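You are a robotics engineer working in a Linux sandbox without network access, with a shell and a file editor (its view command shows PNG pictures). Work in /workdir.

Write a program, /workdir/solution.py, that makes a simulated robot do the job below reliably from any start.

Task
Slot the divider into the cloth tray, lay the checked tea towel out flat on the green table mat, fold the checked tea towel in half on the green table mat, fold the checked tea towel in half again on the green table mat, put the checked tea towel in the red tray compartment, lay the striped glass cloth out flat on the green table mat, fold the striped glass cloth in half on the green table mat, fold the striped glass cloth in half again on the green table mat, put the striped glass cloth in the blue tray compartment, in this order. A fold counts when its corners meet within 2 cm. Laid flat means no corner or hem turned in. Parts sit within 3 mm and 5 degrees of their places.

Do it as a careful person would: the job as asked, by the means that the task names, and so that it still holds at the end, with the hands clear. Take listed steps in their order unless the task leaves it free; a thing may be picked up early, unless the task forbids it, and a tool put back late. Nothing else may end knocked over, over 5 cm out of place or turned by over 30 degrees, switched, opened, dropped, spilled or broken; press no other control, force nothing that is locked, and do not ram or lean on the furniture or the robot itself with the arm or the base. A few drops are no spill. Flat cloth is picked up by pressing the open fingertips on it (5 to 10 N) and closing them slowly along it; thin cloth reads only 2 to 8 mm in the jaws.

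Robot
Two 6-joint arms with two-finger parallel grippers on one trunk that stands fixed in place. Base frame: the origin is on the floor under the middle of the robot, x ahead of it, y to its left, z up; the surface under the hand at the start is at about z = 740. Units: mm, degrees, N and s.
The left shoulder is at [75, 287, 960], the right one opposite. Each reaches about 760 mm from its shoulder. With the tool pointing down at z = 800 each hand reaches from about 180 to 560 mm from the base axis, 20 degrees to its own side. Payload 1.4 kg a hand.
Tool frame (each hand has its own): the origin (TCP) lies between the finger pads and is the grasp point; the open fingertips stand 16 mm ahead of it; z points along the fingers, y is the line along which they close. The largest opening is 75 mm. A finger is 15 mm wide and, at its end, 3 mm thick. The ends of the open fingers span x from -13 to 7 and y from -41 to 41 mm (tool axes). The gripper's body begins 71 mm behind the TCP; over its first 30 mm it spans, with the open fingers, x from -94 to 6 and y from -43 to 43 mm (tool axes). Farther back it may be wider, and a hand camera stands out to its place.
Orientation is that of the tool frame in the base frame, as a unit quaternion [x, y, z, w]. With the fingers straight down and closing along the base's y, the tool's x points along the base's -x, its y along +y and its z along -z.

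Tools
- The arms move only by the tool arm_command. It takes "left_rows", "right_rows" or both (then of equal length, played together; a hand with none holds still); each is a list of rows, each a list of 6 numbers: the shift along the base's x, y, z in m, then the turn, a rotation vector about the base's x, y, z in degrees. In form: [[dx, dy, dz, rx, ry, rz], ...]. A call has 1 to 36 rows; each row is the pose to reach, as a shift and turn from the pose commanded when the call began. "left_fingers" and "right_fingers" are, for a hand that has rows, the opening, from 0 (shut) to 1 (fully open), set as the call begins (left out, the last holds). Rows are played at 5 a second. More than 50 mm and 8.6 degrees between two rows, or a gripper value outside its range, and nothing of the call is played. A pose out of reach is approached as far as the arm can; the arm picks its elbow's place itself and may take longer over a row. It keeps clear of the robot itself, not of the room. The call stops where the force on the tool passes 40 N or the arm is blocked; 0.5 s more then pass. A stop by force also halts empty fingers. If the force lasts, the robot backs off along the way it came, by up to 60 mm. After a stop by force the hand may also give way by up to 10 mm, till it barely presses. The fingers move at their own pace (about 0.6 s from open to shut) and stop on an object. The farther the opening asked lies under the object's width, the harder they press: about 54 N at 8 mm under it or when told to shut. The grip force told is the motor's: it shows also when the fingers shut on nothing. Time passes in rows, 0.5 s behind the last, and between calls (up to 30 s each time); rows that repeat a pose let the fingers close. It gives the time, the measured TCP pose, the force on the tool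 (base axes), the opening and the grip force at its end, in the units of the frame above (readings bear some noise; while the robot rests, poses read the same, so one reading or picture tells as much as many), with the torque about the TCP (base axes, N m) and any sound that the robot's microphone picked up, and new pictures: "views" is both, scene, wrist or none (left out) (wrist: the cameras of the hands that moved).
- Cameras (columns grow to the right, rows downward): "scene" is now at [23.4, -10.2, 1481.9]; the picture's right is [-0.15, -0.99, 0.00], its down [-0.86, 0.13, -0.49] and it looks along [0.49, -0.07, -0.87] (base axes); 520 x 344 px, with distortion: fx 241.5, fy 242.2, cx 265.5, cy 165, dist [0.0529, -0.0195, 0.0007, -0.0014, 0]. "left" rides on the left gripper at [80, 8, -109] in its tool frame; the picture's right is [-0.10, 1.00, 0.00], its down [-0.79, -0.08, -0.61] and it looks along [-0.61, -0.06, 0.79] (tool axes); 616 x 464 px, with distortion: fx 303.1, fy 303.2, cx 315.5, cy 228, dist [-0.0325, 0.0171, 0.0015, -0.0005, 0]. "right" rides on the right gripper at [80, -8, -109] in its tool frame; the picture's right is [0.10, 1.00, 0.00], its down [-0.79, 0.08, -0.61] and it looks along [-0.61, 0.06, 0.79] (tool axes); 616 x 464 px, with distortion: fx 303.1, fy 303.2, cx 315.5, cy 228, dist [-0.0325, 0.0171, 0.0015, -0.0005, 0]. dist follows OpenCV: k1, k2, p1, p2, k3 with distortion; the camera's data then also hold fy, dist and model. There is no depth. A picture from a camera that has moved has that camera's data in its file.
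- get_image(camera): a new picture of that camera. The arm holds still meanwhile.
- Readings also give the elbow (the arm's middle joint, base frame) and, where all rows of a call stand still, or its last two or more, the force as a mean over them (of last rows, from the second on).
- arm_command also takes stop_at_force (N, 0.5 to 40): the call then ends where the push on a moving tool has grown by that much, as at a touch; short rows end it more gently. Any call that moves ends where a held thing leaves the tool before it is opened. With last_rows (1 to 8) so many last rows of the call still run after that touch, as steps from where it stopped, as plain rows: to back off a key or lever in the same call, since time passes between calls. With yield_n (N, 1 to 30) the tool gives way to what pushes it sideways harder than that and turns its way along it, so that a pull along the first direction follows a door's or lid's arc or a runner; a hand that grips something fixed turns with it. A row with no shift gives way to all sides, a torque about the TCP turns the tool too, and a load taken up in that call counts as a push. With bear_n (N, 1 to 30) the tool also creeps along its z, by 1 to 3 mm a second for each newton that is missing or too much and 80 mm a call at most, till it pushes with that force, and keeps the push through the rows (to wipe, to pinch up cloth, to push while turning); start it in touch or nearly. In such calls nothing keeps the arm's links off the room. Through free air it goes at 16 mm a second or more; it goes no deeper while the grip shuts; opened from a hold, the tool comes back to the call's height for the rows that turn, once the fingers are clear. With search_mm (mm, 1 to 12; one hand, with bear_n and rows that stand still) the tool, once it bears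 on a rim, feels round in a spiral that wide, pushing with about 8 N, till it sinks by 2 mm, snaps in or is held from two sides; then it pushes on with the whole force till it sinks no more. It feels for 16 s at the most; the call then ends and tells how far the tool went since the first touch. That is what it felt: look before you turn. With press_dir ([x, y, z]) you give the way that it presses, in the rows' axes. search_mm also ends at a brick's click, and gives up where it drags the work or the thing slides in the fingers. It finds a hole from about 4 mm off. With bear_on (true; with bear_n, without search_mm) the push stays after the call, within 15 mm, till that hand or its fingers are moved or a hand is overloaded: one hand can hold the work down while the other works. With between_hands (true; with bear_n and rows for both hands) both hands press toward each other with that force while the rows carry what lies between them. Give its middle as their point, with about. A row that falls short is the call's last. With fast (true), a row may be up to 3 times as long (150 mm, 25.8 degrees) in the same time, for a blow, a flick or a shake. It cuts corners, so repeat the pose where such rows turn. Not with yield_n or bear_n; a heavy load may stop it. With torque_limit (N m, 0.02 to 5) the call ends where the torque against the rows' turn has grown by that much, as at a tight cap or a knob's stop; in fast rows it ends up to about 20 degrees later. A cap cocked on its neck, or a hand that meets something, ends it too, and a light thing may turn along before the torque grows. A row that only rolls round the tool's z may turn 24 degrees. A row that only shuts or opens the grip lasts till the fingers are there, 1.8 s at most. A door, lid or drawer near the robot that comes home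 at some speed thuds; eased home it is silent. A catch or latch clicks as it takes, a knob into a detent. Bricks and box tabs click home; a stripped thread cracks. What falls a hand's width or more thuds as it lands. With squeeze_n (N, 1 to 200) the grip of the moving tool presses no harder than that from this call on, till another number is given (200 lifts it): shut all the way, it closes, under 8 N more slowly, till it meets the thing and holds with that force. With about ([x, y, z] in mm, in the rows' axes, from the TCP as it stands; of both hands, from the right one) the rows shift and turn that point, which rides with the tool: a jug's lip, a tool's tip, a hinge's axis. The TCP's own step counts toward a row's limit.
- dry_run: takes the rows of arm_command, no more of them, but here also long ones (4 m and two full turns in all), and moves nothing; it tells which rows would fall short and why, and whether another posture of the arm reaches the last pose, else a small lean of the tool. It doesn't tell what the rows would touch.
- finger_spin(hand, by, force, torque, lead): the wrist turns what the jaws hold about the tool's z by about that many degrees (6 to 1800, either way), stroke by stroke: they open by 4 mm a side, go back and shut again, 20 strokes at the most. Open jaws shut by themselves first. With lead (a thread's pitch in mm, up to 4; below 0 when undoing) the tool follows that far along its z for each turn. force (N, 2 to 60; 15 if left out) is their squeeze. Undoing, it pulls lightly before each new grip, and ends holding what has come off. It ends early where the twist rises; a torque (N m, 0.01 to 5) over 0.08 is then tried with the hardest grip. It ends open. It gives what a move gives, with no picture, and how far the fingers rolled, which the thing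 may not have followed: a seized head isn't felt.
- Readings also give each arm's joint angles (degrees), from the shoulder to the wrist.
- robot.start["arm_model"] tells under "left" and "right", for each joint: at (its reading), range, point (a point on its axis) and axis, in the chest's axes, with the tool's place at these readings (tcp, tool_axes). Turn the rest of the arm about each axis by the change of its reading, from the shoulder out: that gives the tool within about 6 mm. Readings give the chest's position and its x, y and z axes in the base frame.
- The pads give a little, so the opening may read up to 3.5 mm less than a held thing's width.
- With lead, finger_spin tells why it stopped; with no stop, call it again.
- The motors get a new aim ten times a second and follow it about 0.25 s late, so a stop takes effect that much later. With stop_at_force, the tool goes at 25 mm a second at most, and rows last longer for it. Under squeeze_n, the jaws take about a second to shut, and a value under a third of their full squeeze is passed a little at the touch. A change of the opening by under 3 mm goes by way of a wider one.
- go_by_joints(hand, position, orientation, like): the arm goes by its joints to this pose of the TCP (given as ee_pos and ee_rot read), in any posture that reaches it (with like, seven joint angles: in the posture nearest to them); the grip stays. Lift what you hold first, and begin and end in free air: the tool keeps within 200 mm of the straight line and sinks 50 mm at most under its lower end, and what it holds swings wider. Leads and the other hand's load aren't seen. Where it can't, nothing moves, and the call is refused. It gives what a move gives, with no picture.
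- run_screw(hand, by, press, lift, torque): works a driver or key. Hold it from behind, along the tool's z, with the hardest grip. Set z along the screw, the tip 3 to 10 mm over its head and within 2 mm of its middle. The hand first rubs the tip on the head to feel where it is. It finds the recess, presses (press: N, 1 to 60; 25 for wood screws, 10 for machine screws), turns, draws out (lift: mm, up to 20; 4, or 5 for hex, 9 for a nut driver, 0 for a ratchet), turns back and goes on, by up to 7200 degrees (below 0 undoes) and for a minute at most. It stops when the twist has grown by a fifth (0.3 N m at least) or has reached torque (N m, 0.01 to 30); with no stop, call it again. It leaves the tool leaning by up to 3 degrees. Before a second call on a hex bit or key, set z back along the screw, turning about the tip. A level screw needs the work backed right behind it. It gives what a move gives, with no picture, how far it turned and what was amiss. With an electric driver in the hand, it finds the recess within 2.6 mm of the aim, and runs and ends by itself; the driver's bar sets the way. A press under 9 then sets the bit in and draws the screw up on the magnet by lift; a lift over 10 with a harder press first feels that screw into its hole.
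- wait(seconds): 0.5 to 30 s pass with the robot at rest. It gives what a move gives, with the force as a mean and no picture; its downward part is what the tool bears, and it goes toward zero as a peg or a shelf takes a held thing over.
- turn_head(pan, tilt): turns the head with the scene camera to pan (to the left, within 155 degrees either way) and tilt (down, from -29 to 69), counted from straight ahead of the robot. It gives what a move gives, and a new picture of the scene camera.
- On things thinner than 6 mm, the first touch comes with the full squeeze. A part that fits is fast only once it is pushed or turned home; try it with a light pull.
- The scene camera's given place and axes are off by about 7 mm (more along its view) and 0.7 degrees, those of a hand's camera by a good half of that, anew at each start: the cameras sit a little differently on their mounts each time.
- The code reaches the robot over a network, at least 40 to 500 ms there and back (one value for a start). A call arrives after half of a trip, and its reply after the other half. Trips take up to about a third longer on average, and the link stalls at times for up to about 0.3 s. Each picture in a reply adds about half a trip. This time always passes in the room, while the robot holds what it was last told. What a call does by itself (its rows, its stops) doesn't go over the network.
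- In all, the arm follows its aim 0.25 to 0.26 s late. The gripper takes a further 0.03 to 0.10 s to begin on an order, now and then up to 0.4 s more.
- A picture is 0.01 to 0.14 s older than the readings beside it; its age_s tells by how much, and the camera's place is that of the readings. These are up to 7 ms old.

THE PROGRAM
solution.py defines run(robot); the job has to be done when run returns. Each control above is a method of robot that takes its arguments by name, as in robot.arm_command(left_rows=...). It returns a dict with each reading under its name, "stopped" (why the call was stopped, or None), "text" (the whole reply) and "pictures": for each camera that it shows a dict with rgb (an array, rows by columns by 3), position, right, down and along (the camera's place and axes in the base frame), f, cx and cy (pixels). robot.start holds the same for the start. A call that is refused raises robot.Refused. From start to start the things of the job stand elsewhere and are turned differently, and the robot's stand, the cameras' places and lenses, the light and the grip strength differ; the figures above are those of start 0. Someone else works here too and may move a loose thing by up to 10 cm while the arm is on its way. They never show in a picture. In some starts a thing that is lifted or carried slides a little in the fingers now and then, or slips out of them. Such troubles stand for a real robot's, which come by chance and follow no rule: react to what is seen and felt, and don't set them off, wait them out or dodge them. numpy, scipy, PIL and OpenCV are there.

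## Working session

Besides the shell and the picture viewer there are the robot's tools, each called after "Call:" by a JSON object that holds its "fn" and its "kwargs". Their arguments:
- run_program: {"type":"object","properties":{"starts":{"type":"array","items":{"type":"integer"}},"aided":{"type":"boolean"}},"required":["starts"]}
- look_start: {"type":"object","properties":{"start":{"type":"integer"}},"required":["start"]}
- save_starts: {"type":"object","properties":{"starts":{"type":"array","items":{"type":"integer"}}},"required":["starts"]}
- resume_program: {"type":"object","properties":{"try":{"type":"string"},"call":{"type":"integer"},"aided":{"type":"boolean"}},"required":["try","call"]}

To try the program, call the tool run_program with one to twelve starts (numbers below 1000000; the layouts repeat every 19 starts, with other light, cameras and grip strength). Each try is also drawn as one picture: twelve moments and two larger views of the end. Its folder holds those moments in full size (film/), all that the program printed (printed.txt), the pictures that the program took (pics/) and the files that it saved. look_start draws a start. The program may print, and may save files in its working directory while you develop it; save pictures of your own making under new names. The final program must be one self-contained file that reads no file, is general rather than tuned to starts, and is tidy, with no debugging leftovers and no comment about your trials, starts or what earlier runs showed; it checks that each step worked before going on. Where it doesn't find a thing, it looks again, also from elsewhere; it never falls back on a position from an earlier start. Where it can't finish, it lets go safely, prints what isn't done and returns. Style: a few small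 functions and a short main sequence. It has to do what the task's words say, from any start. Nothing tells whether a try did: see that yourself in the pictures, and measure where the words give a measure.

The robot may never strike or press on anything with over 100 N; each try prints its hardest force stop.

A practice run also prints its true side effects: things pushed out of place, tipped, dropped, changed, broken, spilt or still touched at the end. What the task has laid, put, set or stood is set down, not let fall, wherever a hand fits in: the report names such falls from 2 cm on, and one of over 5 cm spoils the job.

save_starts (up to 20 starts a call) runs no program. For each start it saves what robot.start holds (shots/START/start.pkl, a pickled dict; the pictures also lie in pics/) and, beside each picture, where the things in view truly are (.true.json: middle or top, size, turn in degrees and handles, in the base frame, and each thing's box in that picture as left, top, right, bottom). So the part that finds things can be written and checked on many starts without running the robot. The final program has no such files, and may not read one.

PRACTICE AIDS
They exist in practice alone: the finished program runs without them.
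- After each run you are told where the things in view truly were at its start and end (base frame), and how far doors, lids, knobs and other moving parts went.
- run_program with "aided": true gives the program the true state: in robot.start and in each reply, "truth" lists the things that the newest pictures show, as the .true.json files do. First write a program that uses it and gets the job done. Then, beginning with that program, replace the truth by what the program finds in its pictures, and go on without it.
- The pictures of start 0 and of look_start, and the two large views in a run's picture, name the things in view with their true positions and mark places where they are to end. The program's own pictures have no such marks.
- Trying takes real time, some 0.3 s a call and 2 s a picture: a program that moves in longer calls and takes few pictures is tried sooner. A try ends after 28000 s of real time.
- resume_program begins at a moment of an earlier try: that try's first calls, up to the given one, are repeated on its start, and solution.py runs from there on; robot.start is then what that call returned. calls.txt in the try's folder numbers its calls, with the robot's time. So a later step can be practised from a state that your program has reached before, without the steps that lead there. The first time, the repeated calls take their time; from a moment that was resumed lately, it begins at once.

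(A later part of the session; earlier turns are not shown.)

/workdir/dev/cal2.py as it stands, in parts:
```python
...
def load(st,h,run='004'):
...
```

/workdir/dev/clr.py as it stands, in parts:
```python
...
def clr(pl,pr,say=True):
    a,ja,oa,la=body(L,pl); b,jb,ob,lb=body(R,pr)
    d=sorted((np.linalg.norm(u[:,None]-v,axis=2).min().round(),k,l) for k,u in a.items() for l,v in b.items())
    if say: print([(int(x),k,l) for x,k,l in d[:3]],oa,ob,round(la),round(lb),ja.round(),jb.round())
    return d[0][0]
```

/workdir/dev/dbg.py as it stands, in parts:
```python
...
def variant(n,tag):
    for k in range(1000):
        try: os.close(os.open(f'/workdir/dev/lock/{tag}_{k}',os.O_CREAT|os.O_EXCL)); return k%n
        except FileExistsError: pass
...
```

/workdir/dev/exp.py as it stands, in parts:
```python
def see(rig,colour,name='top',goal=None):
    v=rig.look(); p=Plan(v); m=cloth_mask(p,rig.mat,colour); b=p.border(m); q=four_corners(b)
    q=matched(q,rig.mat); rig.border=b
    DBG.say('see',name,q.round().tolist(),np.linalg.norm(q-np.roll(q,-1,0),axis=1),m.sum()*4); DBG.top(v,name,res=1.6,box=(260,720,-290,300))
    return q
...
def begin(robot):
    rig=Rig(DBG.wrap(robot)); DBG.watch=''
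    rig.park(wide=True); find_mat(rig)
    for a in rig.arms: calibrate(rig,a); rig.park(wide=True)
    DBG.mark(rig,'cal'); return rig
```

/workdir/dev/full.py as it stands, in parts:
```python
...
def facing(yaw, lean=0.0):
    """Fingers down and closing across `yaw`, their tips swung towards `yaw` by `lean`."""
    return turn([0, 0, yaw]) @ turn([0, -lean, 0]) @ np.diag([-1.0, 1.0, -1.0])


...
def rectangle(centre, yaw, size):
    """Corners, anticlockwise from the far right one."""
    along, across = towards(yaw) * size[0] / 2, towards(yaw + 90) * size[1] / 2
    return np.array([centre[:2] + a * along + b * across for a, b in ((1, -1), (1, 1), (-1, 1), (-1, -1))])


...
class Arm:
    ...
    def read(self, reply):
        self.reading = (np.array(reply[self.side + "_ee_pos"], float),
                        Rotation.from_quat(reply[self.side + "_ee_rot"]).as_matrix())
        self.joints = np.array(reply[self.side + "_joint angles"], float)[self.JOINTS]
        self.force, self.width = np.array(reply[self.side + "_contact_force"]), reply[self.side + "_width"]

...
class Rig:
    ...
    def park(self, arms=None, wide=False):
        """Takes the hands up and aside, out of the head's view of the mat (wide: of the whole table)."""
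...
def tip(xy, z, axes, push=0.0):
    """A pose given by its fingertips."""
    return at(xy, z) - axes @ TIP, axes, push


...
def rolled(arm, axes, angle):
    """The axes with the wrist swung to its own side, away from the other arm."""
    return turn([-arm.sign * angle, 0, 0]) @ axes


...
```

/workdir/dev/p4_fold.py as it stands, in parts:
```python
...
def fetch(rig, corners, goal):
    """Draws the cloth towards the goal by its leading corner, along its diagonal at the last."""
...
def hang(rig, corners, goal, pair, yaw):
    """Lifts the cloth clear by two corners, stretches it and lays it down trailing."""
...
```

```bash
cd /workdir; cat dev/p4_fold.py; cat dev/exp.py; cat dev/e6.py; cat dev/e7.py; cat dev/dbg.py; cat dev/build.py
```

```text
# ---------------------------------------------------------------- handling cloth

def tip(xy, z, axes, push=0.0):
    """A pose given by its fingertips."""
    return at(xy, z) - axes @ TIP, axes, push


def stance(arm, xy, yaw=None, leans=range(0, 50, 4)):
    """The most upright axes with both fingertips level that reach a spot on the table, or None."""
    for lean in leans:
        axes = facing(arm.bearing(xy) if yaw is None else yaw, lean)
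        if arm.reaches(*tip(xy, MAT_Z, axes)[:2]):
            return axes
    return None


def rolled(arm, axes, angle):
    """The axes with the wrist swung to its own side, away from the other arm."""
    return turn([-arm.sign * angle, 0, 0]) @ axes


def touch(rig, spots, opening, push, roll=0):
    """Sets the open fingertips of {arm: (xy, axes)} on the cloth."""
    rig.move({arm: [tip(xy, MAT_Z + 75, rolled(arm, axes, roll)), tip(xy, MAT_Z + 25, axes)] for arm, (xy, axes) in spots.items()},
             fingers=dict.fromkeys(spots, opening), squeeze_n=200)
    rig.move({arm: [tip(xy, MAT_Z + 8, axes)] for arm, (xy, axes) in spots.items()}, speed=50, hold=1)
    aims = {arm: xy + (arm.aim[0] - arm.pose[0])[:2] for arm, (xy, _) in spots.items()}
    rig.move({arm: [tip(aims[arm], MAT_Z + 2, axes, push)] for arm, (_, axes) in spots.items()}, speed=50, hold=1)


def holding(arms):
    return all(arm.width > 1.0 for arm in arms)


def pinch(rig, spots, opening=50, push=7, roll=0):
    touch(rig, spots, opening, push, roll)
    rig.grip(dict.fromkeys(spots, 0), squeeze=6, rows=6)
    rig.grip(dict.fromkeys(spots, 0), squeeze=50)
    return holding(spots)


def let_go(rig, arms, opening=40, roll=0):
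    rig.grip(dict.fromkeys(arms, opening))
    rig.move({arm: [raised(arm.aim, 25), (arm.aim[0] + 60 * UP, rolled(arm, arm.aim[1], roll))] for arm in arms}, speed=120)


def inset(corners, k, depth):
    return corners[k] + depth * (unit(corners[(k + 1) % 4] - corners[k]) + unit(corners[k - 1] - corners[k]))


def matched(corners, goal):
    """The corners in the order of the goal's."""
    return max((np.roll(corners, k, 0) for k in range(4)), key=lambda c: ((c - c.mean(0)) * (goal - goal.mean(0))).sum())


def fetch(rig, corners, goal):
    """Draws the cloth towards the goal by its leading corner, along its diagonal at the last."""
    k = np.argmax((goal - goal.mean(0)) @ (goal.mean(0) - corners.mean(0)))
    start, end = inset(corners, k, 22), inset(goal, k, 20)
    bend = end + unit(goal.mean(0) - end) * np.linalg.norm(end - start) * 0.55
    way = np.vstack([np.linspace(start, bend, 5)[1:], np.linspace(bend, end, 7)[1:]])
    reach = {arm: [xy for xy in way if np.linalg.norm(xy - arm.points[0, :2]) < 620] for arm in rig.arms
             if stance(arm, start) is not None}
    arm = max(reach, key=lambda arm: (stance(arm, start, leans=[32]) is not None, len(reach[arm])))
    axes = stance(arm, start)
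    if pinch(rig, {arm: (start, axes)}):
        rig.move({arm: [tip(start, MAT_Z + 20, axes)] + [tip(xy, MAT_Z + 25, axes) for xy in reach[arm]]
                  + [tip(reach[arm][-1], MAT_Z + 3, axes)]}, speed=150, hold=1)
    let_go(rig, [arm])


def stroke(rig, ways, push=4):
    """Slides the cloth under the fingertips, {arm: (from, to)}."""
    axes = {arm: stance(arm, max(way, key=lambda xy: np.linalg.norm(xy - arm.points[0, :2])), arm.bearing(way[0]))
            for arm, way in ways.items()}
    touch(rig, {arm: (way[0], axes[arm]) for arm, way in ways.items()}, 16, push)
    rig.move({arm: [tip(way[1], MAT_Z, axes[arm], push)] for arm, way in ways.items()}, speed=70, hold=1)
    rig.move({arm: [tip(way[1], MAT_Z + 40, axes[arm])] for arm, way in ways.items()}, speed=100)


def fold(rig, ends, turns, lean, roll, half, lay):
    """Lifts the cloth by the two ends of its crease, and lays it down along `lay` with both halves trailing."""
    apart = unit(ends[rig.left] - ends[rig.right])
    spots = {arm: (end - arm.sign * 24 * apart, stance(arm, end, heading(-apart) + turns[arm], range(lean, 50, 4)))
             for arm, end in ends.items()}

    def carry(*steps, **options):
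        return rig.move({arm: [tip(xy + ahead * lay + arm.sign * spread * apart, MAT_Z + z, rolled(arm, axes, roll * min(1, z / 40)))
                               for ahead, z, spread in steps] for arm, (xy, axes) in spots.items()}, **options)

    if pinch(rig, spots, roll=roll):
        back = -0.45 * half
        carry((0, 40, 5), (0, half + 10, 5), (back, half + 10, 5), speed=100, hold=3)
        carry((back + 0.13 * half, 0.86 * half, 5), (back + 0.8 * half, 0.23 * half, 5), (back + 1.07 * half, 9, 2),
              (back + 1.1 * half, 2, 0), speed=80, hold=1)
    let_go(rig, rig.arms, 50, roll)


def hang(rig, corners, goal, pair, yaw):
    """Lifts the cloth clear by two corners, stretches it and lays it down trailing."""
    ends = dict(zip(rig.arms, pair))
    lay = unit(goal[list(pair)].mean(0) - goal.mean(0))
    depth = 2 * np.linalg.norm(goal[list(pair)].mean(0) - goal.mean(0)) - 16
    spots = {arm: (inset(corners, k, 18), stance(arm, inset(corners, k, 18), -arm.sign * yaw, range(12, 50, 4))) for arm, k in ends.items()}

    def carry(*steps, **options):
        return rig.move({arm: [tip(inset(goal, k, 18) - back * lay, MAT_Z + z, spots[arm][1]) for back, z in steps]
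                         for arm, k in ends.items()}, **options)

    if pinch(rig, spots, 36):
        rig.move({arm: [raised(arm.aim, 60)] for arm in ends}, speed=100)
        carry((0.5 * depth, depth + 30), (1.05 * depth, depth + 30), speed=150, hold=3)
        DBG.shot(rig)  #DBG
        carry((0.9 * depth, 0.9 * depth), (0.25 * depth, 0.25 * depth), (-10, 28), (-2, 2), speed=100, hold=1)
    let_go(rig, rig.arms, 36)
def see(rig,colour,name='top',goal=None):
    v=rig.look(); p=Plan(v); m=cloth_mask(p,rig.mat,colour); b=p.border(m); q=four_corners(b)
    q=matched(q,rig.mat); rig.border=b
    DBG.say('see',name,q.round().tolist(),np.linalg.norm(q-np.roll(q,-1,0),axis=1),m.sum()*4); DBG.top(v,name,res=1.6,box=(260,720,-290,300))
    return q
def cu_pose(arm,xy,yaw,d=200):
    for lean in range(-10,60,4):
        ax=facing(yaw,lean); cam=ax@arm.mount[1]
        place=at(xy,MAT_Z)-cam@unit([0,-0.36,1])*d-ax@arm.mount[0]
        if arm.reaches(place,ax): break
    return place,ax
def close_ups(rig,jobs,name='cu',r=55):
    rig.move({a:[cu_pose(a,xy,a.bearing(xy))] for a,xy in jobs.items()},hold=2,fingers={a:75 for a in jobs})
    for a,xy in jobs.items(): DBG.top(rig.look(a),name+a.side[0],res=.5,z=743,box=(int(xy[0])-r,int(xy[0])+r,int(xy[1])-r,int(xy[1])+r))
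def smooth(rig,colour,T,n=4):
    L,R=rig.arms
    for i in range(n+1):
        q=see(rig,colour,'sm'); d=T-q; d-=d.mean(0)*min(1,8/np.linalg.norm(d.mean(0)))
        if np.linalg.norm(d,axis=1).max()<10 or i==n: break
        out=(d*(T-T.mean(0))).sum(1)/250
        kl,kr=max(((2,3),(1,0),(1,3),(2,0)),key=lambda p:np.linalg.norm(d[list(p)],axis=1).sum()+out[list(p)].sum())
        way=lambda k:(inset(q,k,25),inset(T,k,22)+unit(d[k])*min(6,np.linalg.norm(d[k])))
        stroke(rig,{L:way(kl),R:way(kr)}); rig.park()
    return q
def ends_of(rig,a,b):
    u=unit(b-a); d=rig.border-a; t=(d@u)[np.abs(d@left_of(u))<10]
    return a+u*(t.min()+3),a+u*(t.max()-3)
def fold1(rig,q):
    L,R=rig.arms; a,b=ends_of(rig,(q[2]+q[3])/2,(q[0]+q[1])/2)
    fold(rig,{L:a,R:b},{L:-15,R:12},34,18,np.linalg.norm(q[1]+q[2]-q[0]-q[3])/4,-left_of(unit(b-a)))
def fold2(rig,q):
    L,R=rig.arms; a,b=ends_of(rig,(q[1]+q[2])/2,(q[0]+q[3])/2)
    fold(rig,{L:a,R:b},{L:0,R:180},24,0,np.linalg.norm(q[0]+q[1]-q[2]-q[3])/4,-left_of(unit(b-a)))
def begin(robot):
    rig=Rig(DBG.wrap(robot)); DBG.watch=''
    rig.park(wide=True); find_mat(rig)
    for a in rig.arms: calibrate(rig,a); rig.park(wide=True)
    DBG.mark(rig,'cal'); return rig
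exec(open('/workdir/dev/exp.py').read())
def run(robot):
    V=DBG.variant(4,'a'); rig=begin(robot); L,R=rig.arms; DBG.say('VARIANT',V)
    T=rectangle(rig.mat_centre+[-112,-5],rig.mat_yaw,(300,400))
    fetch(rig,see(rig,'red','a'),T+[20,25]); rig.park()
    hang(rig,see(rig,'red','fetch'),T,[(2,3),(1,0)][V%2],[0,45][V//2]); rig.park()
    q=smooth(rig,'red',T); DBG.mark(rig,'flat')
    fold1(rig,q); rig.park(); q=see(rig,'red','half'); DBG.mark(rig,'half')
    close_up(rig,L,q[1],-20,'cu1'); close_up(rig,L,q[2],-45,'cu2'); rig.park()
    fold2(rig,q); rig.park(); q=see(rig,'red','quarter'); DBG.mark(rig,'quarter')
    close_up(rig,L,q[1],-30,'cu3'); rig.park([L]); close_up(rig,R,q[0],20,'cu4')
exec(open('/workdir/dev/exp.py').read())
def midfold(rig,q,opening,along,off=0):
    L,R=rig.arms; a,b=ends_of(rig,(q[1]+q[2])/2,(q[0]+q[3])/2); u=unit(b-a); lay=-left_of(u); y=heading(u); half=150
    ins=40 if along else 26
    spots={L:(a+ins*u+off*lay,facing(y+90 if along else y,0)),R:(b-ins*u+off*lay,facing(y+90 if along else y+180,0))}
    if along: spots={h:(xy-10*unit(ax[:2,0])*-1,ax) for h,(xy,ax) in spots.items()}
    def carry(*steps,**o): rig.move({h:[tip(xy+ahead*lay-h.sign*sp*u,MAT_Z+z,ax) for ahead,z,sp in steps] for h,(xy,ax) in spots.items()},**o)
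    if pinch(rig,spots,opening,8):
        back=-.45*half; s=-opening/2 if along else 0
        carry((0,40,2+s),(0,half+5,2+s),(back,half+5,2+s),speed=100,hold=3)
        carry((back+.13*half,.86*half,2+s),(back+.8*half,.23*half,2+s),(back+1.05*half,9,2+s),(back+1.15*half,4,s),speed=80,hold=1)
        rig.grip({L:16,R:16} if not along else {L:opening,R:opening})
        carry((back+1.15*half+35,5,0),(back+1.15*half+40,40,0),speed=60)
def cornerfold(rig,q,opening,yaw,ins):
    L,R=rig.arms; lay=unit(q[2]+q[3]-q[0]-q[1]); ks={L:(1,2),R:(0,3)}
    def pt(k,a,b): return q[k]+unit(q[{0:3,3:0,1:2,2:1}[k]]-q[k])*a+unit(q[k^1]-q[k])*b
    spots={h:(pt(k,*ins),stance(h,pt(k,*ins),-h.sign*yaw,range(8,50,4))) for h,(k,t) in ks.items()}
    if pinch(rig,spots,opening,8):
        def P(h,s,z):
            xy,ax=spots[h]; e=pt(ks[h][1],ins[0]+8,ins[1]+opening/2*np.cos(np.radians(yaw)))
            return tip(xy+(e-xy)*s,MAT_Z+z,turn([0,-s*(30+np.degrees(np.arcsin(ax[0,2])))*-1*-1,0]).T@ax if False else turn([0,-s*(-25-np.degrees(np.arcsin(ax[0,2]))),0])@ax)
        rig.move({h:[P(h,s,z) for s,z in((0,25),(.2,80),(.5,100),(.8,65),(1,25),(1,7))] for h in ks},speed=100,hold=2)
        rig.look(L); rig.grip({L:opening,R:opening})
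        rig.move({h:[P(h,1.15,10),P(h,1.17,50)] for h in ks},speed=60)
def run(robot):
    V=DBG.variant(99,'b')
    rig=DBG.resume(robot,globals(),'020_start1','flat'); DBG.watch=''; L,R=rig.arms; DBG.say('VARIANT',V)
    q=see(rig,'red')
    [lambda:midfold(rig,q,50,0),lambda:midfold(rig,q,38,0),lambda:midfold(rig,q,64,0),lambda:midfold(rig,q,50,1),
     lambda:cornerfold(rig,q,50,0,(10,35)),lambda:cornerfold(rig,q,50,45,(22,22))][V]()
    rig.park(); q=see(rig,'red','half')
    close_ups(rig,{L:q[1],R:q[0]} if V<4 else {L:q[2],R:q[3]})
import pickle, sys, os, time, cv2, numpy as np
np.set_printoptions(precision=1,suppress=True,linewidth=200)
class Proxy:
    def __init__(s,robot,d): s._r=robot; s._d=d; s.start=robot.start; s.Refused=robot.Refused
    def __getattr__(s,n):
        f=getattr(s._r,n)
        def g(**k):
            s._d.n+=1
            r=f(**k)
            if 't' in r: s._d.t=r['t']
            if r.get('truth'): s._d.truth.update({t['name']:t for t in r['truth']})
            return r
        return g
class Dbg:
    def __init__(s): s.n=0; s.t=0; s.truth={}; s.f=None; s.t0=time.time(); s.k=0
    def wrap(s,robot):
        s.f=open('log.txt','w'); s.truth.update({t['name']:t for t in robot.start.get('truth',[])}); return Proxy(robot,s)
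    def say(s,*a):
        print(f'[{s.n} {s.t:.0f}s]',*[np.round(x,2) if isinstance(x,float) else x for x in a],file=s.f or sys.stdout,flush=True)
    def keep(s,name,o):
        if s.f: pickle.dump(o,open(f'k_{name}.pkl','wb'))
    def img(s,name,rgb):
        if s.f: cv2.imwrite(f'x_{s.n:03d}_{name}.png',np.ascontiguousarray(rgb[...,::-1]))
        else: s.last=rgb
    def moved(s,rig,arms,reply):
        who=sys._getframe(2).f_code.co_name
        if who in('grip','park','jump'): who=sys._getframe(3).f_code.co_name+'.'+who
        s.say('  .',who,*[f"|{a.side[0]} {a.pose[0]} e{a.pose[0]-a.aim[0]} Fz{a.force[2]:.0f} w{a.width} t{np.degrees(a.pose[1][2,1]):.1f}" for a in arms],reply['stopped'] or '')
        extra=[l for l in reply['text'].split('\n') if not l.startswith(('left_','right_','chest','head','t:','stops so')) and 'joints allow' not in l]
        if extra: s.say('    !',extra)
    def view(s,rig,name,view):
        if not s.f: return
        pickle.dump(dict(view.__dict__,truth=dict(s.truth),mat=rig.mat),open(f'v_{s.n:03d}_{name}.pkl','wb')); s.img(name,view.rgb)
        c=[f"{n[:7]} {np.array(t['corners']).astype(int).tolist()} top {t['top_z']}" for n,t in s.truth.items() if 'corners' in t and n[:7] in getattr(s,'watch','checked striped')]
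        if c: s.say('  pic',name,*c)
    def box(s,view,rays,corners):
        im=np.ascontiguousarray(view.rgb.copy())
        for i in range(8):
            for j in (1,2,4):
                if not i&j: cv2.polylines(im,[np.round(view.pixels(np.linspace(corners[i],corners[i+j],12))*16).astype(np.int32)],False,(0,255,255),1,cv2.LINE_8,4)
        for u,v in view.pixels(view.place+100*rays@view.axes.T).round().astype(int): im[v%im.shape[0],u%im.shape[1]]=(255,0,255)
        s.img('box',im)
    def mark(s,rig,name,**more):
        rig.take(rig.robot.wait(seconds=.5))
        st=dict(arms=[dict(a.__dict__) for a in rig.arms],rig={k:v for k,v in rig.__dict__.items() if k not in('robot','arms','left','right')},n=s.n,more=more,t=s.t)
        pickle.dump(st,open(f'm_{name}.pkl','wb')); s.say('MARK',name,'call',s.n,f'real {time.time()-s.t0:.0f}')
    def resume(s,robot,G,run,name):
        st=pickle.load(open(f'/workdir/runs/{run}/m_{name}.pkl','rb'))
        rig=G['Rig'].__new__(G['Rig']); rig.robot=s.wrap(robot); rig.__dict__.update(st['rig']); s.n=st['n']; s.t=st['t']
        s.say('resume',robot.start.get('t'),st['t'],robot.start.get('left_ee_pos'),st['arms'][0]['reading'][0],robot.start.get('right_ee_pos'),st['arms'][1]['reading'][0])
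        rig.arms=tuple(G['Arm'].__new__(G['Arm']) for _ in range(2))
        for a,d in zip(rig.arms,st['arms']): a.push=0.; a.adrift=False; a.__dict__.update(d)
        rig.left,rig.right=rig.arms; s.more=st['more']
        return rig
DBG=Dbg()
def topview(view,z=741,res=1.5,box=(250,880,-300,450)):
    X,Y=np.meshgrid(np.arange(box[1],box[0],-res),np.arange(box[3],box[2],-res),indexing='ij')
    uv=view.pixels(np.c_[X.ravel(),Y.ravel(),np.full(X.size,z)]).reshape(*X.shape,2).astype(np.float32)
    im=cv2.remap(view.rgb,uv[...,0],uv[...,1],cv2.INTER_CUBIC)
    for x in range(300,box[1],100):
        for y in range(-600,box[3],100):
            u,v=int((box[3]-y)/res),int((box[1]-x)/res); cv2.drawMarker(im,(u,v),(0,0,0),0,5)
    return im
Dbg.top=lambda s,view,name='top',**k: s.img(name,topview(view,**k))
Dbg.shot=lambda s,rig,arm=None: rig.look(arm)
def variant(n,tag):
    for k in range(1000):
        try: os.close(os.open(f'/workdir/dev/lock/{tag}_{k}',os.O_CREAT|os.O_EXCL)); return k%n
        except FileExistsError: pass
Dbg.variant=lambda s,n,tag: variant(n,tag)
import sys,glob,re
parts=sorted(glob.glob('/workdir/dev/p[0-9]_*.py'))
if sys.argv[1]=='final':
    s='\n\n'.join(open(p).read() for p in parts)
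    s=''.join(l for l in s.splitlines(True) if '#DBG' not in l)
    open('/workdir/solution.py','w').write(s)
else:
    s='\n\n'.join(open(p).read() for p in parts)
    s="import sys; sys.path.insert(0,'/workdir/dev')\nfrom dbg import DBG\n"+s
    open('/workdir/dev/full.py','w').write(s)
    if sys.argv[1]!='lib':
        if sys.argv[1]!='dev': s+='\n\n'+open(sys.argv[1]).read()
        open('/workdir/solution.py','w').write(s)
```

```bash
cd /workdir; ls runs | tail -30; ls runs/027*/ | head -40; cat dev/rows.py dev/last.sh dev/clr.py dev/off.py; python3 -c "
import json;print(json.dumps(json.load(open('shots/0/pics/000_scene.true.json')))[:2500])"
```

```text
017_start20
017_start21
017_start22
017_start23
017_start24
017_start25
017_start26
017_start27
017_start28
017_start29
017_start30
017_start31
018_start1
018_start2
019_start2
020_start0
020_start1
020_start12
020_start2
020_start23
020_start3
020_start4
020_start8
021_start1
022_start1
023_start1
024_start1
025_start1
026_start1
027_start1
calls.txt
film
film.png
log.txt
pics
printed.txt
solution.py
v_093_scene.pkl
v_100_left.pkl
v_104_scene.pkl
v_106_left.pkl
v_107_right.pkl
x_093_scene.png
x_093_top.png
x_100_left.png
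x_104_half.png
x_104_scene.png
x_106_cul.png
x_106_left.png
x_107_cur.png
x_107_right.png
import sys,glob,re,os
from PIL import Image, ImageDraw
# rows.py run pattern scale [starts] : one row per start
run,pat,sc=sys.argv[1],sys.argv[2],float(sys.argv[3]); only=sys.argv[4].split(',') if len(sys.argv)>4 else None
rows=[]
lo,hi=(run.split('-')*2)[:2]
for d in sorted([d for d in glob.glob('/workdir/runs/*_start*') if lo<=os.path.basename(d)[:3]<=hi],key=lambda d:(os.path.basename(d)[:3],int(d.split('start')[1]))):
    if only and d.split('start')[1] not in only: continue
    v=re.search(r'VARIANT (\S+)',open(d+'/log.txt').read())
    fs=[f for f in sorted(glob.glob(d+'/x_*.png')) if re.search(pat,os.path.basename(f))]
    ims=[]
    for f in fs:
        i=Image.open(f).convert('RGB'); i=i.resize((int(i.width*sc),int(i.height*sc)),Image.LANCZOS); dr=ImageDraw.Draw(i)
        n=d.split('start')[1]+(' v'+v.group(1) if v else '')+' '+os.path.basename(f)[2:-4]; dr.rectangle([0,0,6*len(n),11],fill='black'); dr.text((1,0),n,fill='yellow'); ims.append(i)
    if ims: rows.append(ims)
per=int(os.environ.get('PER',1)); rows=[sum(rows[k:k+per],[]) for k in range(0,len(rows),per)]
W=max(sum(i.width for i in r) for r in rows); H=sum(max(i.height for i in r) for r in rows)
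M=Image.new('RGB',(W,H)); y=0
for r in rows:
    x=0
    for i in r: M.paste(i,(x,y)); x+=i.width
    y+=max(i.height for i in r)
M.save('/workdir/v.png'); print(M.size)
rm -f /workdir/v.png
R=${R:-$(ls -dt /workdir/runs/*/ | head -1)}; echo $R; date
cut -c1-${W:-170} $R/log.txt | tail -${N:-60}
python3 /workdir/dev/mont.py /workdir/v.png ${1:-4} ${2:-0.75} $(ls $R/x_*.png | grep -v -E "${X:-scene}")
exec(open('/workdir/dev/off.py').read())
st=pickle.load(open('/workdir/shots/1/start.pkl','rb'))
L,R=Arm('left',st),Arm('right',st)
def body(a,pose):
    ax=a.leaned(pose[0],pose[1]); j,ok=a.solve(*a.command(pose[0],ax)); p,t,pts,_=a.chain(j)
    seg={'up':(pts[1],pts[2]),'fore':(pts[2],pts[3]),'w1':(pts[3],pts[4]),'w2':(pts[4],p-t[:,2]*80),'cam':(p+t@[0,0,-109],p+t@[80,0,-109]),'body':(p+t@[0,0,-100],p+t@[-60,0,-100])}
    return {k:np.linspace(*v,12) for k,v in seg.items()},j,ok,np.linalg.norm(turn_vector(ax@pose[1].T))
def clr(pl,pr,say=True):
    a,ja,oa,la=body(L,pl); b,jb,ob,lb=body(R,pr)
    d=sorted((np.linalg.norm(u[:,None]-v,axis=2).min().round(),k,l) for k,u in a.items() for l,v in b.items())
    if say: print([(int(x),k,l) for x,k,l in d[:3]],oa,ob,round(la),round(lb),ja.round(),jb.round())
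    return d[0][0]
import sys,pickle,glob,os; sys.path.insert(0,'/workdir/dev')
os.system('python3 /workdir/dev/build.py lib')
from full import *
def loadview(f):
    d=pickle.load(open(f,'rb')); v=View.__new__(View); v.__dict__.update(d); return v
def draw(plan,border=None,pts=(),sc=2,lines=()):
    im=np.ascontiguousarray(cv2.resize(plan.rgb,None,fx=sc,fy=sc,interpolation=cv2.INTER_CUBIC))
    P=lambda p:tuple(np.round(((np.array(p)[:2]-plan.origin)/plan.step+.5)*sc-.5).astype(int)[::-1].tolist())
    if border is not None:
        for p in border[::2]: cv2.circle(im,P(p),0,(255,255,0))
    for p in pts: cv2.drawMarker(im,P(p),(0,0,0),0,9)
    for q in lines: cv2.polylines(im,[np.array([P(p) for p in q])],True,(0,255,255))
    return np.ascontiguousarray(im[::-1,::-1])
def save(ims,cols=2,f='/workdir/v.png'):
    h=max(i.shape[0] for i in ims); w=max(i.shape[1] for i in ims); M=np.zeros((h*((len(ims)+cols-1)//cols),w*cols,3),np.uint8)
    for k,i in enumerate(ims): M[k//cols*h:k//cols*h+i.shape[0],k%cols*w:k%cols*w+i.shape[1]]=i
    cv2.imwrite(f,M[...,::-1])
{"time_s": 0.0, "things": [{"name": "cloth tray", "centre": [504.0, -421.0, 760.0], "size": [250.0, 390.0, 40.0], "yaw": -90.0, "tilt": 0, "foot_top_z": [740.0, 780.0], "box": [320, 87, 412, 187]}, {"name": "tray divider", "centre": [436.0, -261.0, 766.0], "size": [236.0, 14.0, 52.0], "yaw": 0.0, "tilt": 0, "foot_top_z": [740.0, 792.0], "box": [309, 130, 332, 186]}, {"name": "checked tea towel", "centre": [607.0, 301.0, 754.0], "corners": [[545.0, 413.0, 738.0], [505.0, 185.0, 748.0], [717.0, 207.0, 741.0], [669.0, 407.0, 747.0]], "top_z": 785.0, "box": [123, 124, 178, 159]}, {"name": "green table mat", "top": [575.0, -30.0, 741.0], "size": [440.0, 560.0], "yaw": -90.0}, {"name": "red tray compartment", "top": [602.0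, -421.0, 746.0], "size": [234.0, 176.0], "yaw": -90.0}, {"name": "striped glass cloth", "centre": [398.0, 305.0, 750.0], "corners": [[340.0, 432.0, 741.0], [304.0, 191.0, 741.0], [492.0, 191.0, 743.0], [501.0, 406.0, 745.0]], "top_z": 782.0, "box": [109, 158, 186, 220]}, {"name": "blue tray compartment", "top": [406.0, -421.0, 746.0], "size": [234.0, 176.0], "yaw": -90.0}]}
```

View /workdir/start0/pics/000_scene.png

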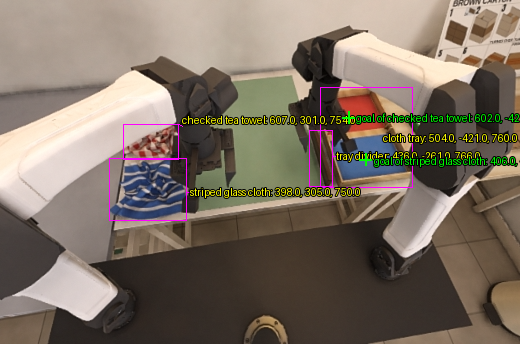

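```bash
cd /workdir; python3 dev/rows.py 022-024 'half|cu' 1.0; cp v.png v1.png;  python3 dev/rows.py 020 'half|quarter|cu' 0.6 0,1,3,8; grep -h "pic\|see" runs/020_start1/log.txt | cut -c1-200 | tail -12
```

```text
(809, 864)
(1114, 688)
[54 81s] see a [[708.0, 232.0], [678.0, 406.0], [521.0, 347.0], [518.0, 194.0]] [176.7 168.1 153.2 194.1] 35496
[64 111s] see fetch [[547.0, -247.0], [659.0, 80.0], [362.0, 130.0], [300.0, -223.0]] [345.  300.9 358.5 248.6] 100072
[77 147s] see sm [[614.0, -229.0], [602.0, 176.0], [301.0, 143.0], [322.0, -236.0]] [404.7 302.7 379.7 292.1] 119092
[84 161s] see sm [[616.0, -229.0], [606.0, 166.0], [301.0, 155.0], [314.0, -236.0]] [395.  304.9 391.1 302.5] 121636
[91 176s] see sm [[615.0, -232.0], [614.0, 166.0], [306.0, 162.0], [312.0, -230.0]] [398.  307.9 392.  303.3] 122296
[103 213s] see half [[607.0, -169.0], [602.0, 33.0], [312.0, 2.0], [322.0, -186.0]] [202.4 291.9 188.3 285.3] 62296
[120 260s] see quarter [[530.0, -179.0], [528.0, 12.0], [369.0, 3.0], [371.0, -189.0]] [191.2 159.1 193.  158.9] 33648
```

View /workdir/v1.png

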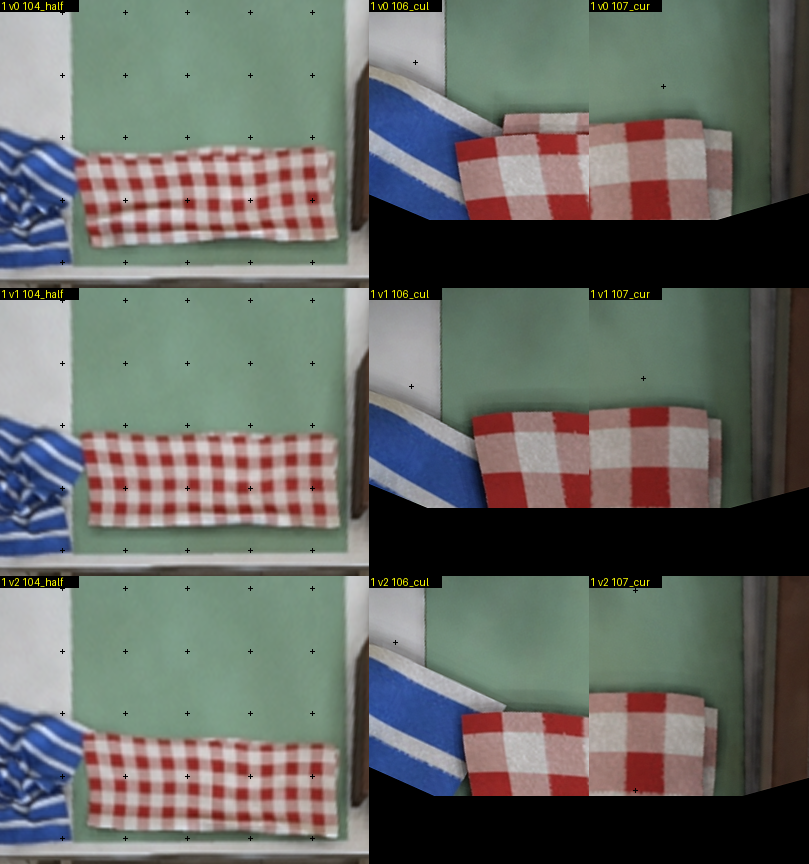

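View /workdir/v.png

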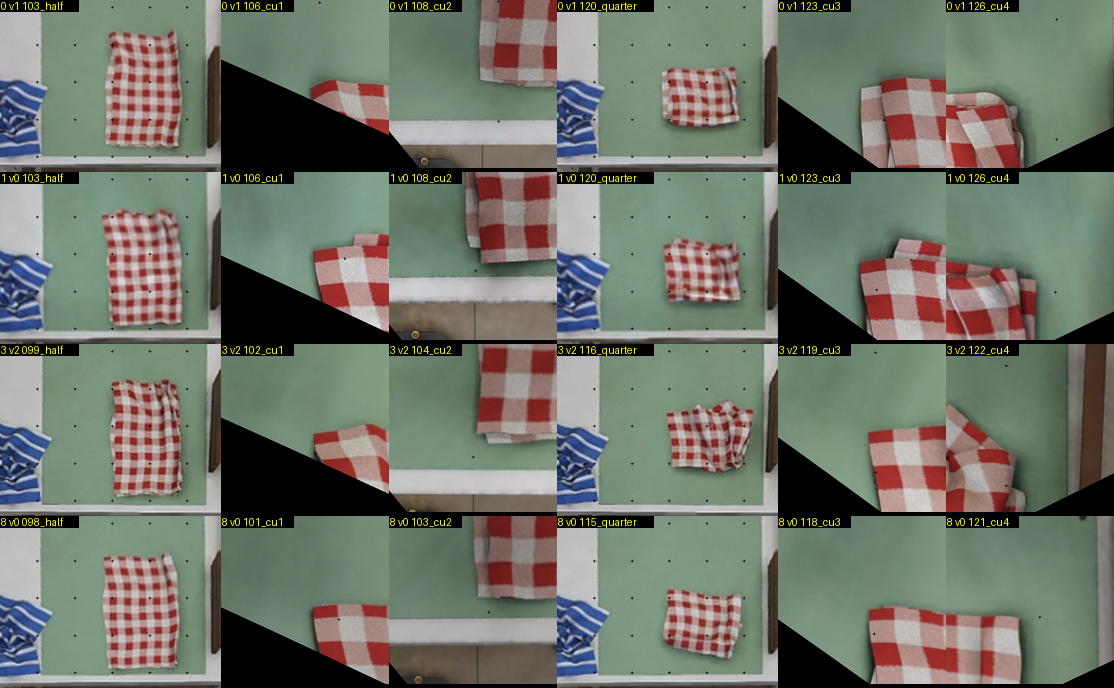

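```bash
cd /workdir; cat > /tmp/a.py <<'E'
exec(open('/workdir/dev/clr.py').read())
def P(arm,x,y,z,lean,roll,yaw=0): return tip((x,y),z,rolled(arm,facing(yaw,lean),roll))[:2]
print('pinch: R far rolled, L near')
for xl,xr in ((345,595),(365,615)):
  for ll in (0,10,20,28):
    for rr in (0,20,35):
        print(xl,ll,rr,end=' '); clr(P(L,xl,-35,742,ll,0),P(R,xr,-35,750,32,rr))
print('air')
for y,z in ((-35,950),(55,950),(-20,830),(-165,745)):
  for ll,rl,rr in ((10,0,30),(20,0,30),(20,15,20),(10,20,20),(20,30,0),(20,30,30)):
    print(y,z,ll,rl,rr,end=' '); clr(P(L,355,y,z,ll,rl),P(R,605,y,z,32,rr))
E
python3 /tmp/a.py | cut -c1-150; grep -n "body" runs/020_*/log.txt | head -4 | cut -c1-300
```

```text
pinch: R far rolled, L near
345 0 0 [(69, 'body', 'cam'), (70, 'w1', 'fore'), (72, 'fore', 'fore')] True True 0 0 [45. 57. 69. 52. 90. 45.] [ 29.  69.  46.  35. 105.  25.]
345 0 20 [(75, 'body', 'cam'), (103, 'w1', 'fore'), (104, 'w2', 'fore')] True True 0 0 [45. 57. 69. 52. 90. 45.] [23. 60. 68. 13. 86. 30.]
345 0 35 [(86, 'body', 'cam'), (113, 'w2', 'cam'), (117, 'w1', 'fore')] True True 0 0 [45. 57. 69. 52. 90. 45.] [18. 59. 78. -1. 73. 36.]
345 10 0 [(87, 'w1', 'fore'), (92, 'body', 'cam'), (95, 'w2', 'fore')] True True 0 0 [48. 50. 82. 40. 97. 47.] [ 29.  69.  46.  35. 105.  25.]
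345 10 20 [(97, 'body', 'cam'), (116, 'w1', 'fore'), (116, 'w2', 'fore')] True True 0 0 [48. 50. 82. 40. 97. 47.] [23. 60. 68. 13. 86. 30.]
345 10 35 [(106, 'body', 'cam'), (129, 'w1', 'fore'), (129, 'w2', 'fore')] True True 0 0 [48. 50. 82. 40. 97. 47.] [18. 59. 78. -1. 73. 36.]
345 20 0 [(104, 'w1', 'fore'), (106, 'w2', 'fore'), (115, 'body', 'cam')] True True 0 0 [ 51.  45.  93.  29. 105.  49.] [ 29.  69.  46.  35. 105.  25.
345 20 20 [(119, 'body', 'cam'), (132, 'w1', 'fore'), (132, 'w2', 'fore')] True True 0 0 [ 51.  45.  93.  29. 105.  49.] [23. 60. 68. 13. 86. 30.]
345 20 35 [(127, 'body', 'cam'), (145, 'w1', 'fore'), (145, 'w2', 'fore')] True True 0 0 [ 51.  45.  93.  29. 105.  49.] [18. 59. 78. -1. 73. 36.]
345 28 0 [(118, 'w1', 'fore'), (119, 'w2', 'fore'), (132, 'body', 'cam')] True True 0 0 [ 54.  42. 100.  20. 112.  50.] [ 29.  69.  46.  35. 105.  25.
345 28 20 [(136, 'body', 'cam'), (148, 'w1', 'fore'), (148, 'w2', 'fore')] True True 0 0 [ 54.  42. 100.  20. 112.  50.] [23. 60. 68. 13. 86. 30.]
345 28 35 [(143, 'body', 'cam'), (160, 'w1', 'fore'), (160, 'w2', 'fore')] True True 0 0 [ 54.  42. 100.  20. 112.  50.] [18. 59. 78. -1. 73. 36.]
365 0 0 [(61, 'w1', 'fore'), (68, 'fore', 'fore'), (69, 'body', 'cam')] True True 0 0 [43. 61. 62. 56. 90. 43.] [ 28.  79.  26.  45. 104.  24.]
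365 0 20 [(75, 'body', 'cam'), (100, 'w1', 'fore'), (102, 'w2', 'fore')] True True 0 0 [43. 61. 62. 56. 90. 43.] [22. 65. 58. 18. 86. 29.]
365 0 35 [(86, 'body', 'cam'), (113, 'w2', 'cam'), (116, 'w1', 'fore')] True True 0 0 [43. 61. 62. 56. 90. 43.] [18. 63. 69.  3. 72. 35.]
365 10 0 [(74, 'w1', 'fore'), (79, 'w2', 'fore'), (92, 'body', 'cam')] True True 0 0 [46. 53. 77. 42. 97. 46.] [ 28.  79.  26.  45. 104.  24.]
365 10 20 [(97, 'body', 'cam'), (112, 'w1', 'fore'), (112, 'w2', 'fore')] True True 0 0 [46. 53. 77. 42. 97. 46.] [22. 65. 58. 18. 86. 29.]
365 10 35 [(106, 'body', 'cam'), (127, 'w1', 'fore'), (127, 'w2', 'fore')] True True 0 0 [46. 53. 77. 42. 97. 46.] [18. 63. 69.  3. 72. 35.]
365 20 0 [(86, 'w1', 'fore'), (86, 'w2', 'fore'), (114, 'body', 'cam')] True True 0 0 [ 49.  47.  89.  30. 105.  47.] [ 28.  79.  26.  45. 104.  24.]
365 20 20 [(119, 'body', 'cam'), (125, 'w1', 'fore'), (125, 'w2', 'fore')] True True 0 0 [ 49.  47.  89.  30. 105.  47.] [22. 65. 58. 18. 86. 29.]
365 20 35 [(127, 'body', 'cam'), (141, 'w1', 'fore'), (141, 'w2', 'fore')] True True 0 0 [ 49.  47.  89.  30. 105.  47.] [18. 63. 69.  3. 72. 35.]
365 28 0 [(96, 'w1', 'fore'), (96, 'w2', 'fore'), (130, 'w1', 'up')] True True 0 0 [ 52.  43.  97.  20. 112.  48.] [ 28.  79.  26.  45. 104.  24.]
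365 28 20 [(136, 'body', 'cam'), (139, 'w1', 'fore'), (139, 'w2', 'fore')] True True 0 0 [ 52.  43.  97.  20. 112.  48.] [22. 65. 58. 18. 86. 29.]
365 28 35 [(143, 'body', 'cam'), (154, 'w1', 'fore'), (154, 'w2', 'fore')] True True 0 0 [ 52.  43.  97.  20. 112.  48.] [18. 63. 69.  3. 72. 35.]
air
-35 950 10 0 30 [(108, 'body', 'cam'), (111, 'w1', 'fore'), (111, 'w2', 'fore')] True True 0 0 [47. 44. 44. 84. 97. 46.] [20. 50. 45. 43. 77. 33.]
-35 950 20 0 30 [(121, 'w1', 'fore'), (121, 'w2', 'fore'), (128, 'body', 'cam')] True True 0 0 [ 50.  34.  61.  71. 105.  48.] [20. 50. 45. 43. 77. 33
-35 950 20 15 20 [(134, 'body', 'cam'), (151, 'w1', 'fore'), (151, 'w2', 'fore')] True True 0 4 [46. 21. 83. 50. 94. 47.] [22. 50. 42. 45. 86. 30.]
-35 950 10 20 20 [(118, 'body', 'cam'), (142, 'w2', 'cam'), (155, 'w1', 'fore')] True True 0 4 [41. 26. 78. 55. 82. 44.] [22. 50. 42. 45. 86. 30.]
-35 950 20 30 0 [(134, 'body', 'cam'), (153, 'w2', 'cam'), (155, 'w1', 'fore')] True True 0 12 [ 41.  13. 100.  31.  82.  48.] [ 28.  53.  37.  48. 10
-35 950 20 30 30 [(150, 'body', 'cam'), (169, 'w2', 'cam'), (188, 'cam', 'cam')] True True 0 0 [ 41.  13. 100.  31.  82.  48.] [20. 50. 45. 43. 77. 33
55 950 10 0 30 [(110, 'body', 'cam'), (130, 'w1', 'fore'), (130, 'w2', 'fore')] True True 0 4 [38. 26. 74. 72. 96. 38.] [28. 61. 27. 44. 83. 40.]
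55 950 20 0 30 [(130, 'body', 'cam'), (146, 'w1', 'fore'), (146, 'w2', 'fore')] True True 0 4 [ 41.  17.  86.  60. 103.  39.] [28. 61. 27. 44. 83. 40.
55 950 20 15 20 [(140, 'body', 'cam'), (158, 'w2', 'cam'), (172, 'w1', 'fore')] True True 0 12 [35.  8. 99. 46. 90. 38.] [31. 55. 39. 36. 91. 36.]
55 950 10 20 20 [(125, 'body', 'cam'), (146, 'w2', 'cam'), (164, 'body', 'body')] True True 0 12 [30. 14. 93. 53. 78. 34.] [31. 55. 39. 36. 91. 36.]
55 950 20 30 0 [(146, 'body', 'cam'), (158, 'w2', 'cam'), (168, 'w1', 'w1')] True True 0 24 [ 28.   2. 112.  32.  75.  38.] [ 36.  54.  40.  33. 109. 
55 950 20 30 30 [(152, 'body', 'cam'), (168, 'w2', 'cam'), (188, 'cam', 'cam')] True True 0 4 [ 28.   2. 112.  32.  75.  38.] [28. 61. 27. 44. 83. 40.
-20 830 10 0 30 [(107, 'body', 'cam'), (118, 'w1', 'fore'), (118, 'w2', 'fore')] True True 0 0 [46. 41. 77. 54. 97. 45.] [21. 54. 65. 19. 78. 34.]
-20 830 20 0 30 [(128, 'body', 'cam'), (131, 'w1', 'fore'), (131, 'w2', 'fore')] True True 0 0 [ 49.  35.  88.  43. 105.  47.] [21. 54. 65. 19. 78. 34
-20 830 20 15 20 [(130, 'body', 'cam'), (155, 'w2', 'cam'), (159, 'w1', 'fore')] True True 0 0 [ 44.  26. 105.  24.  94.  46.] [24. 58. 54. 30. 87. 31
-20 830 10 20 20 [(113, 'body', 'cam'), (140, 'w2', 'cam'), (160, 'cam', 'cam')] True True 0 0 [ 39.  30. 100.  29.  81.  43.] [24. 58. 54. 30. 87. 31
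-20 830 20 30 0 [(127, 'body', 'cam'), (152, 'w2', 'cam'), (164, 'w1', 'fore')] True True 0 4 [ 39.  21. 119.   5.  81.  47.] [ 30.  66.  35.  45. 105
-20 830 20 30 30 [(149, 'body', 'cam'), (168, 'w2', 'cam'), (188, 'cam', 'cam')] True True 0 0 [ 39.  21. 119.   5.  81.  47.] [21. 54. 65. 19. 78. 34
-165 745 10 0 30 [(122, 'body', 'cam'), (122, 'w1', 'fore'), (122, 'w2', 'fore')] True True 8 0 [56. 71. 41. 54. 98. 56.] [ 5. 56. 81.  4. 68. 22.]
-165 745 20 0 30 [(118, 'w1', 'fore'), (118, 'w2', 'fore'), (131, 'body', 'cam')] True True 0 0 [ 59.  77.  29.  63. 107.  57.] [ 5. 56. 81.  4. 68. 2
-165 745 20 15 20 [(133, 'body', 'cam'), (143, 'w1', 'fore'), (143, 'w2', 'fore')] True True 0 0 [56. 57. 70. 28. 98. 57.] [ 8. 56. 79.  9. 78. 18.]
-165 745 10 20 20 [(116, 'body', 'cam'), (143, 'w2', 'cam'), (144, 'w1', 'fore')] True True 0 0 [52. 60. 66. 31. 86. 54.] [ 8. 56. 79.  9. 78. 18.]
-165 745 20 30 0 [(128, 'body', 'cam'), (155, 'w2', 'cam'), (157, 'w1', 'fore')] True True 0 0 [53. 50. 91.  2. 89. 58.] [15. 58. 71. 19. 98. 13.]
-165 745 20 30 30 [(151, 'body', 'cam'), (170, 'w2', 'cam'), (190, 'cam', 'cam')] True True 0 0 [53. 50. 91.  2. 89. 58.] [ 5. 56. 81.  4. 68. 22.]
runs/020_start12/log.txt:59:[88 136s]     ! ["left hand out of reach, approached as far as the arm can: row 6 (row 6: the arm would meet the robot's body; short by 9.0 mm and 1.0 degrees)"]
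runs/020_start12/log.txt:63:[91 143s]     ! ["left hand out of reach, approached as far as the arm can: row 1 (row 1: the arm would meet the robot's body; short by 13.0 mm and 6.0 degrees)"]
runs/020_start12/log.txt:65:[92 144s]     ! ["left hand out of reach, approached as far as the arm can: row 1 (row 1: the arm would meet the robot's body; short by 9.0 mm and 1.0 degrees)"]
runs/020_start12/log.txt:68:[94 150s]     ! ["left hand out of reach, approached as far as the arm can: row 1 (row 1: the arm would meet the robot's body; short by 11.0 mm and 0.0 degrees)"]
```

```bash
cd /workdir; cat > dev/e8.py <<'E'
exec(open('/workdir/dev/exp.py').read())
def run(robot):
    V=DBG.variant(2,'c'); rig=begin(robot); L,R=rig.arms; DBG.say('VARIANT',V); DBG.watch='striped'
    T=rectangle(rig.mat_centre+[-112,-5],rig.mat_yaw,(290,380))
    fetch(rig,see(rig,'blue','a'),T+[[0,25],[20,25]][V]); rig.park()
    q=see(rig,'blue','fetch')
    hang(rig,q,T,[(2,3),(1,0)][V%2],0); rig.park()
    q=see(rig,'blue','hung')
E
sed -i 's/if pinch(rig, spots, 36):/if pinch(rig, spots, 50):/' dev/p4_fold.py; python3 dev/build.py dev/e8.py; nproc
```

```text
2
```

Call:
{"fn": "run_program", "kwargs": {"starts": [1,2], "aided": true}}

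```text
start 1: the program ran to its end; ended at 146 s after 77 calls; force stops 0; side effects: none; picture: runs/028_start1/film.png
truly, at the start (base frame, mm): cloth tray middle [502.0, -422.0, 760.0], turned -91.0 degrees; tray divider middle [465.0, -266.0, 766.0], turned -3.0 degrees; checked tea towel middle [607.0, 301.0, 754.0]; green table mat top [575.0, -30.0, 741.0], turned -90.0 degrees; red tray compartment top [600.0, -423.0, 746.0], turned -91.0 degrees; striped glass cloth middle [398.0, 305.0, 750.0]; blue tray compartment top [404.0, -420.0, 746.0], turned -91.0 degrees
truly, at the end (base frame, mm): cloth tray middle [502.0, -422.0, 760.0], turned -91.0 degrees; tray divider middle [465.0, -266.0, 766.0], turned -3.0 degrees; checked tea towel middle [607.0, 299.0, 754.0]; green table mat top [575.0, -30.0, 741.0], turned -90.0 degrees; red tray compartment top [600.0, -423.0, 746.0], turned -91.0 degrees; striped glass cloth middle [440.0, -63.0, 746.0]; blue tray compartment top [404.0, -420.0, 746.0], turned -91.0 degrees; lemon curd jar middle [385.0, -660.0, 766.0], turned -90.0 degrees; shortbread box middle [505.0, -660.0, 756.0], turned 3.0 degrees

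start 2: the program ran to its end; ended at 126 s after 77 calls; force stops 0; side effects: none; picture: runs/028_start2/film.png
truly, at the start (base frame, mm): cloth tray middle [505.0, -430.0, 760.0], turned -90.0 degrees; tray divider middle [456.0, -264.0, 766.0], turned 2.0 degrees; checked tea towel middle [607.0, 301.0, 754.0]; green table mat top [575.0, -30.0, 741.0], turned -90.0 degrees; red tray compartment top [603.0, -430.0, 746.0], turned -90.0 degrees; striped glass cloth middle [398.0, 305.0, 750.0]; blue tray compartment top [407.0, -430.0, 746.0], turned -90.0 degrees; lemon curd jar middle [385.0, -660.0, 766.0], turned -90.0 degrees; plum jam jar middle [375.0, -755.0, 766.0], turned -90.0 degrees; shortbread box middle [505.0, -660.0, 756.0], turned 3.0 degrees; fudge box middle [490.0, -750.0, 755.0], turned -4.0 degrees
truly, at the end (base frame, mm): cloth tray middle [505.0, -430.0, 760.0], turned -90.0 degrees; tray divider middle [456.0, -264.0, 766.0], turned 2.0 degrees; checked tea towel middle [607.0, 299.0, 754.0]; green table mat top [575.0, -30.0, 741.0], turned -90.0 degrees; red tray compartment top [603.0, -430.0, 746.0], turned -90.0 degrees; striped glass cloth middle [487.0, -54.0, 743.0]; blue tray compartment top [407.0, -430.0, 746.0], turned -90.0 degrees; lemon curd jar middle [385.0, -660.0, 766.0], turned -90.0 degrees; shortbread box middle [505.0, -660.0, 756.0], turned 3.0 degrees; plum jam jar middle [375.0, -755.0, 766.0], turned -90.0 degrees
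```

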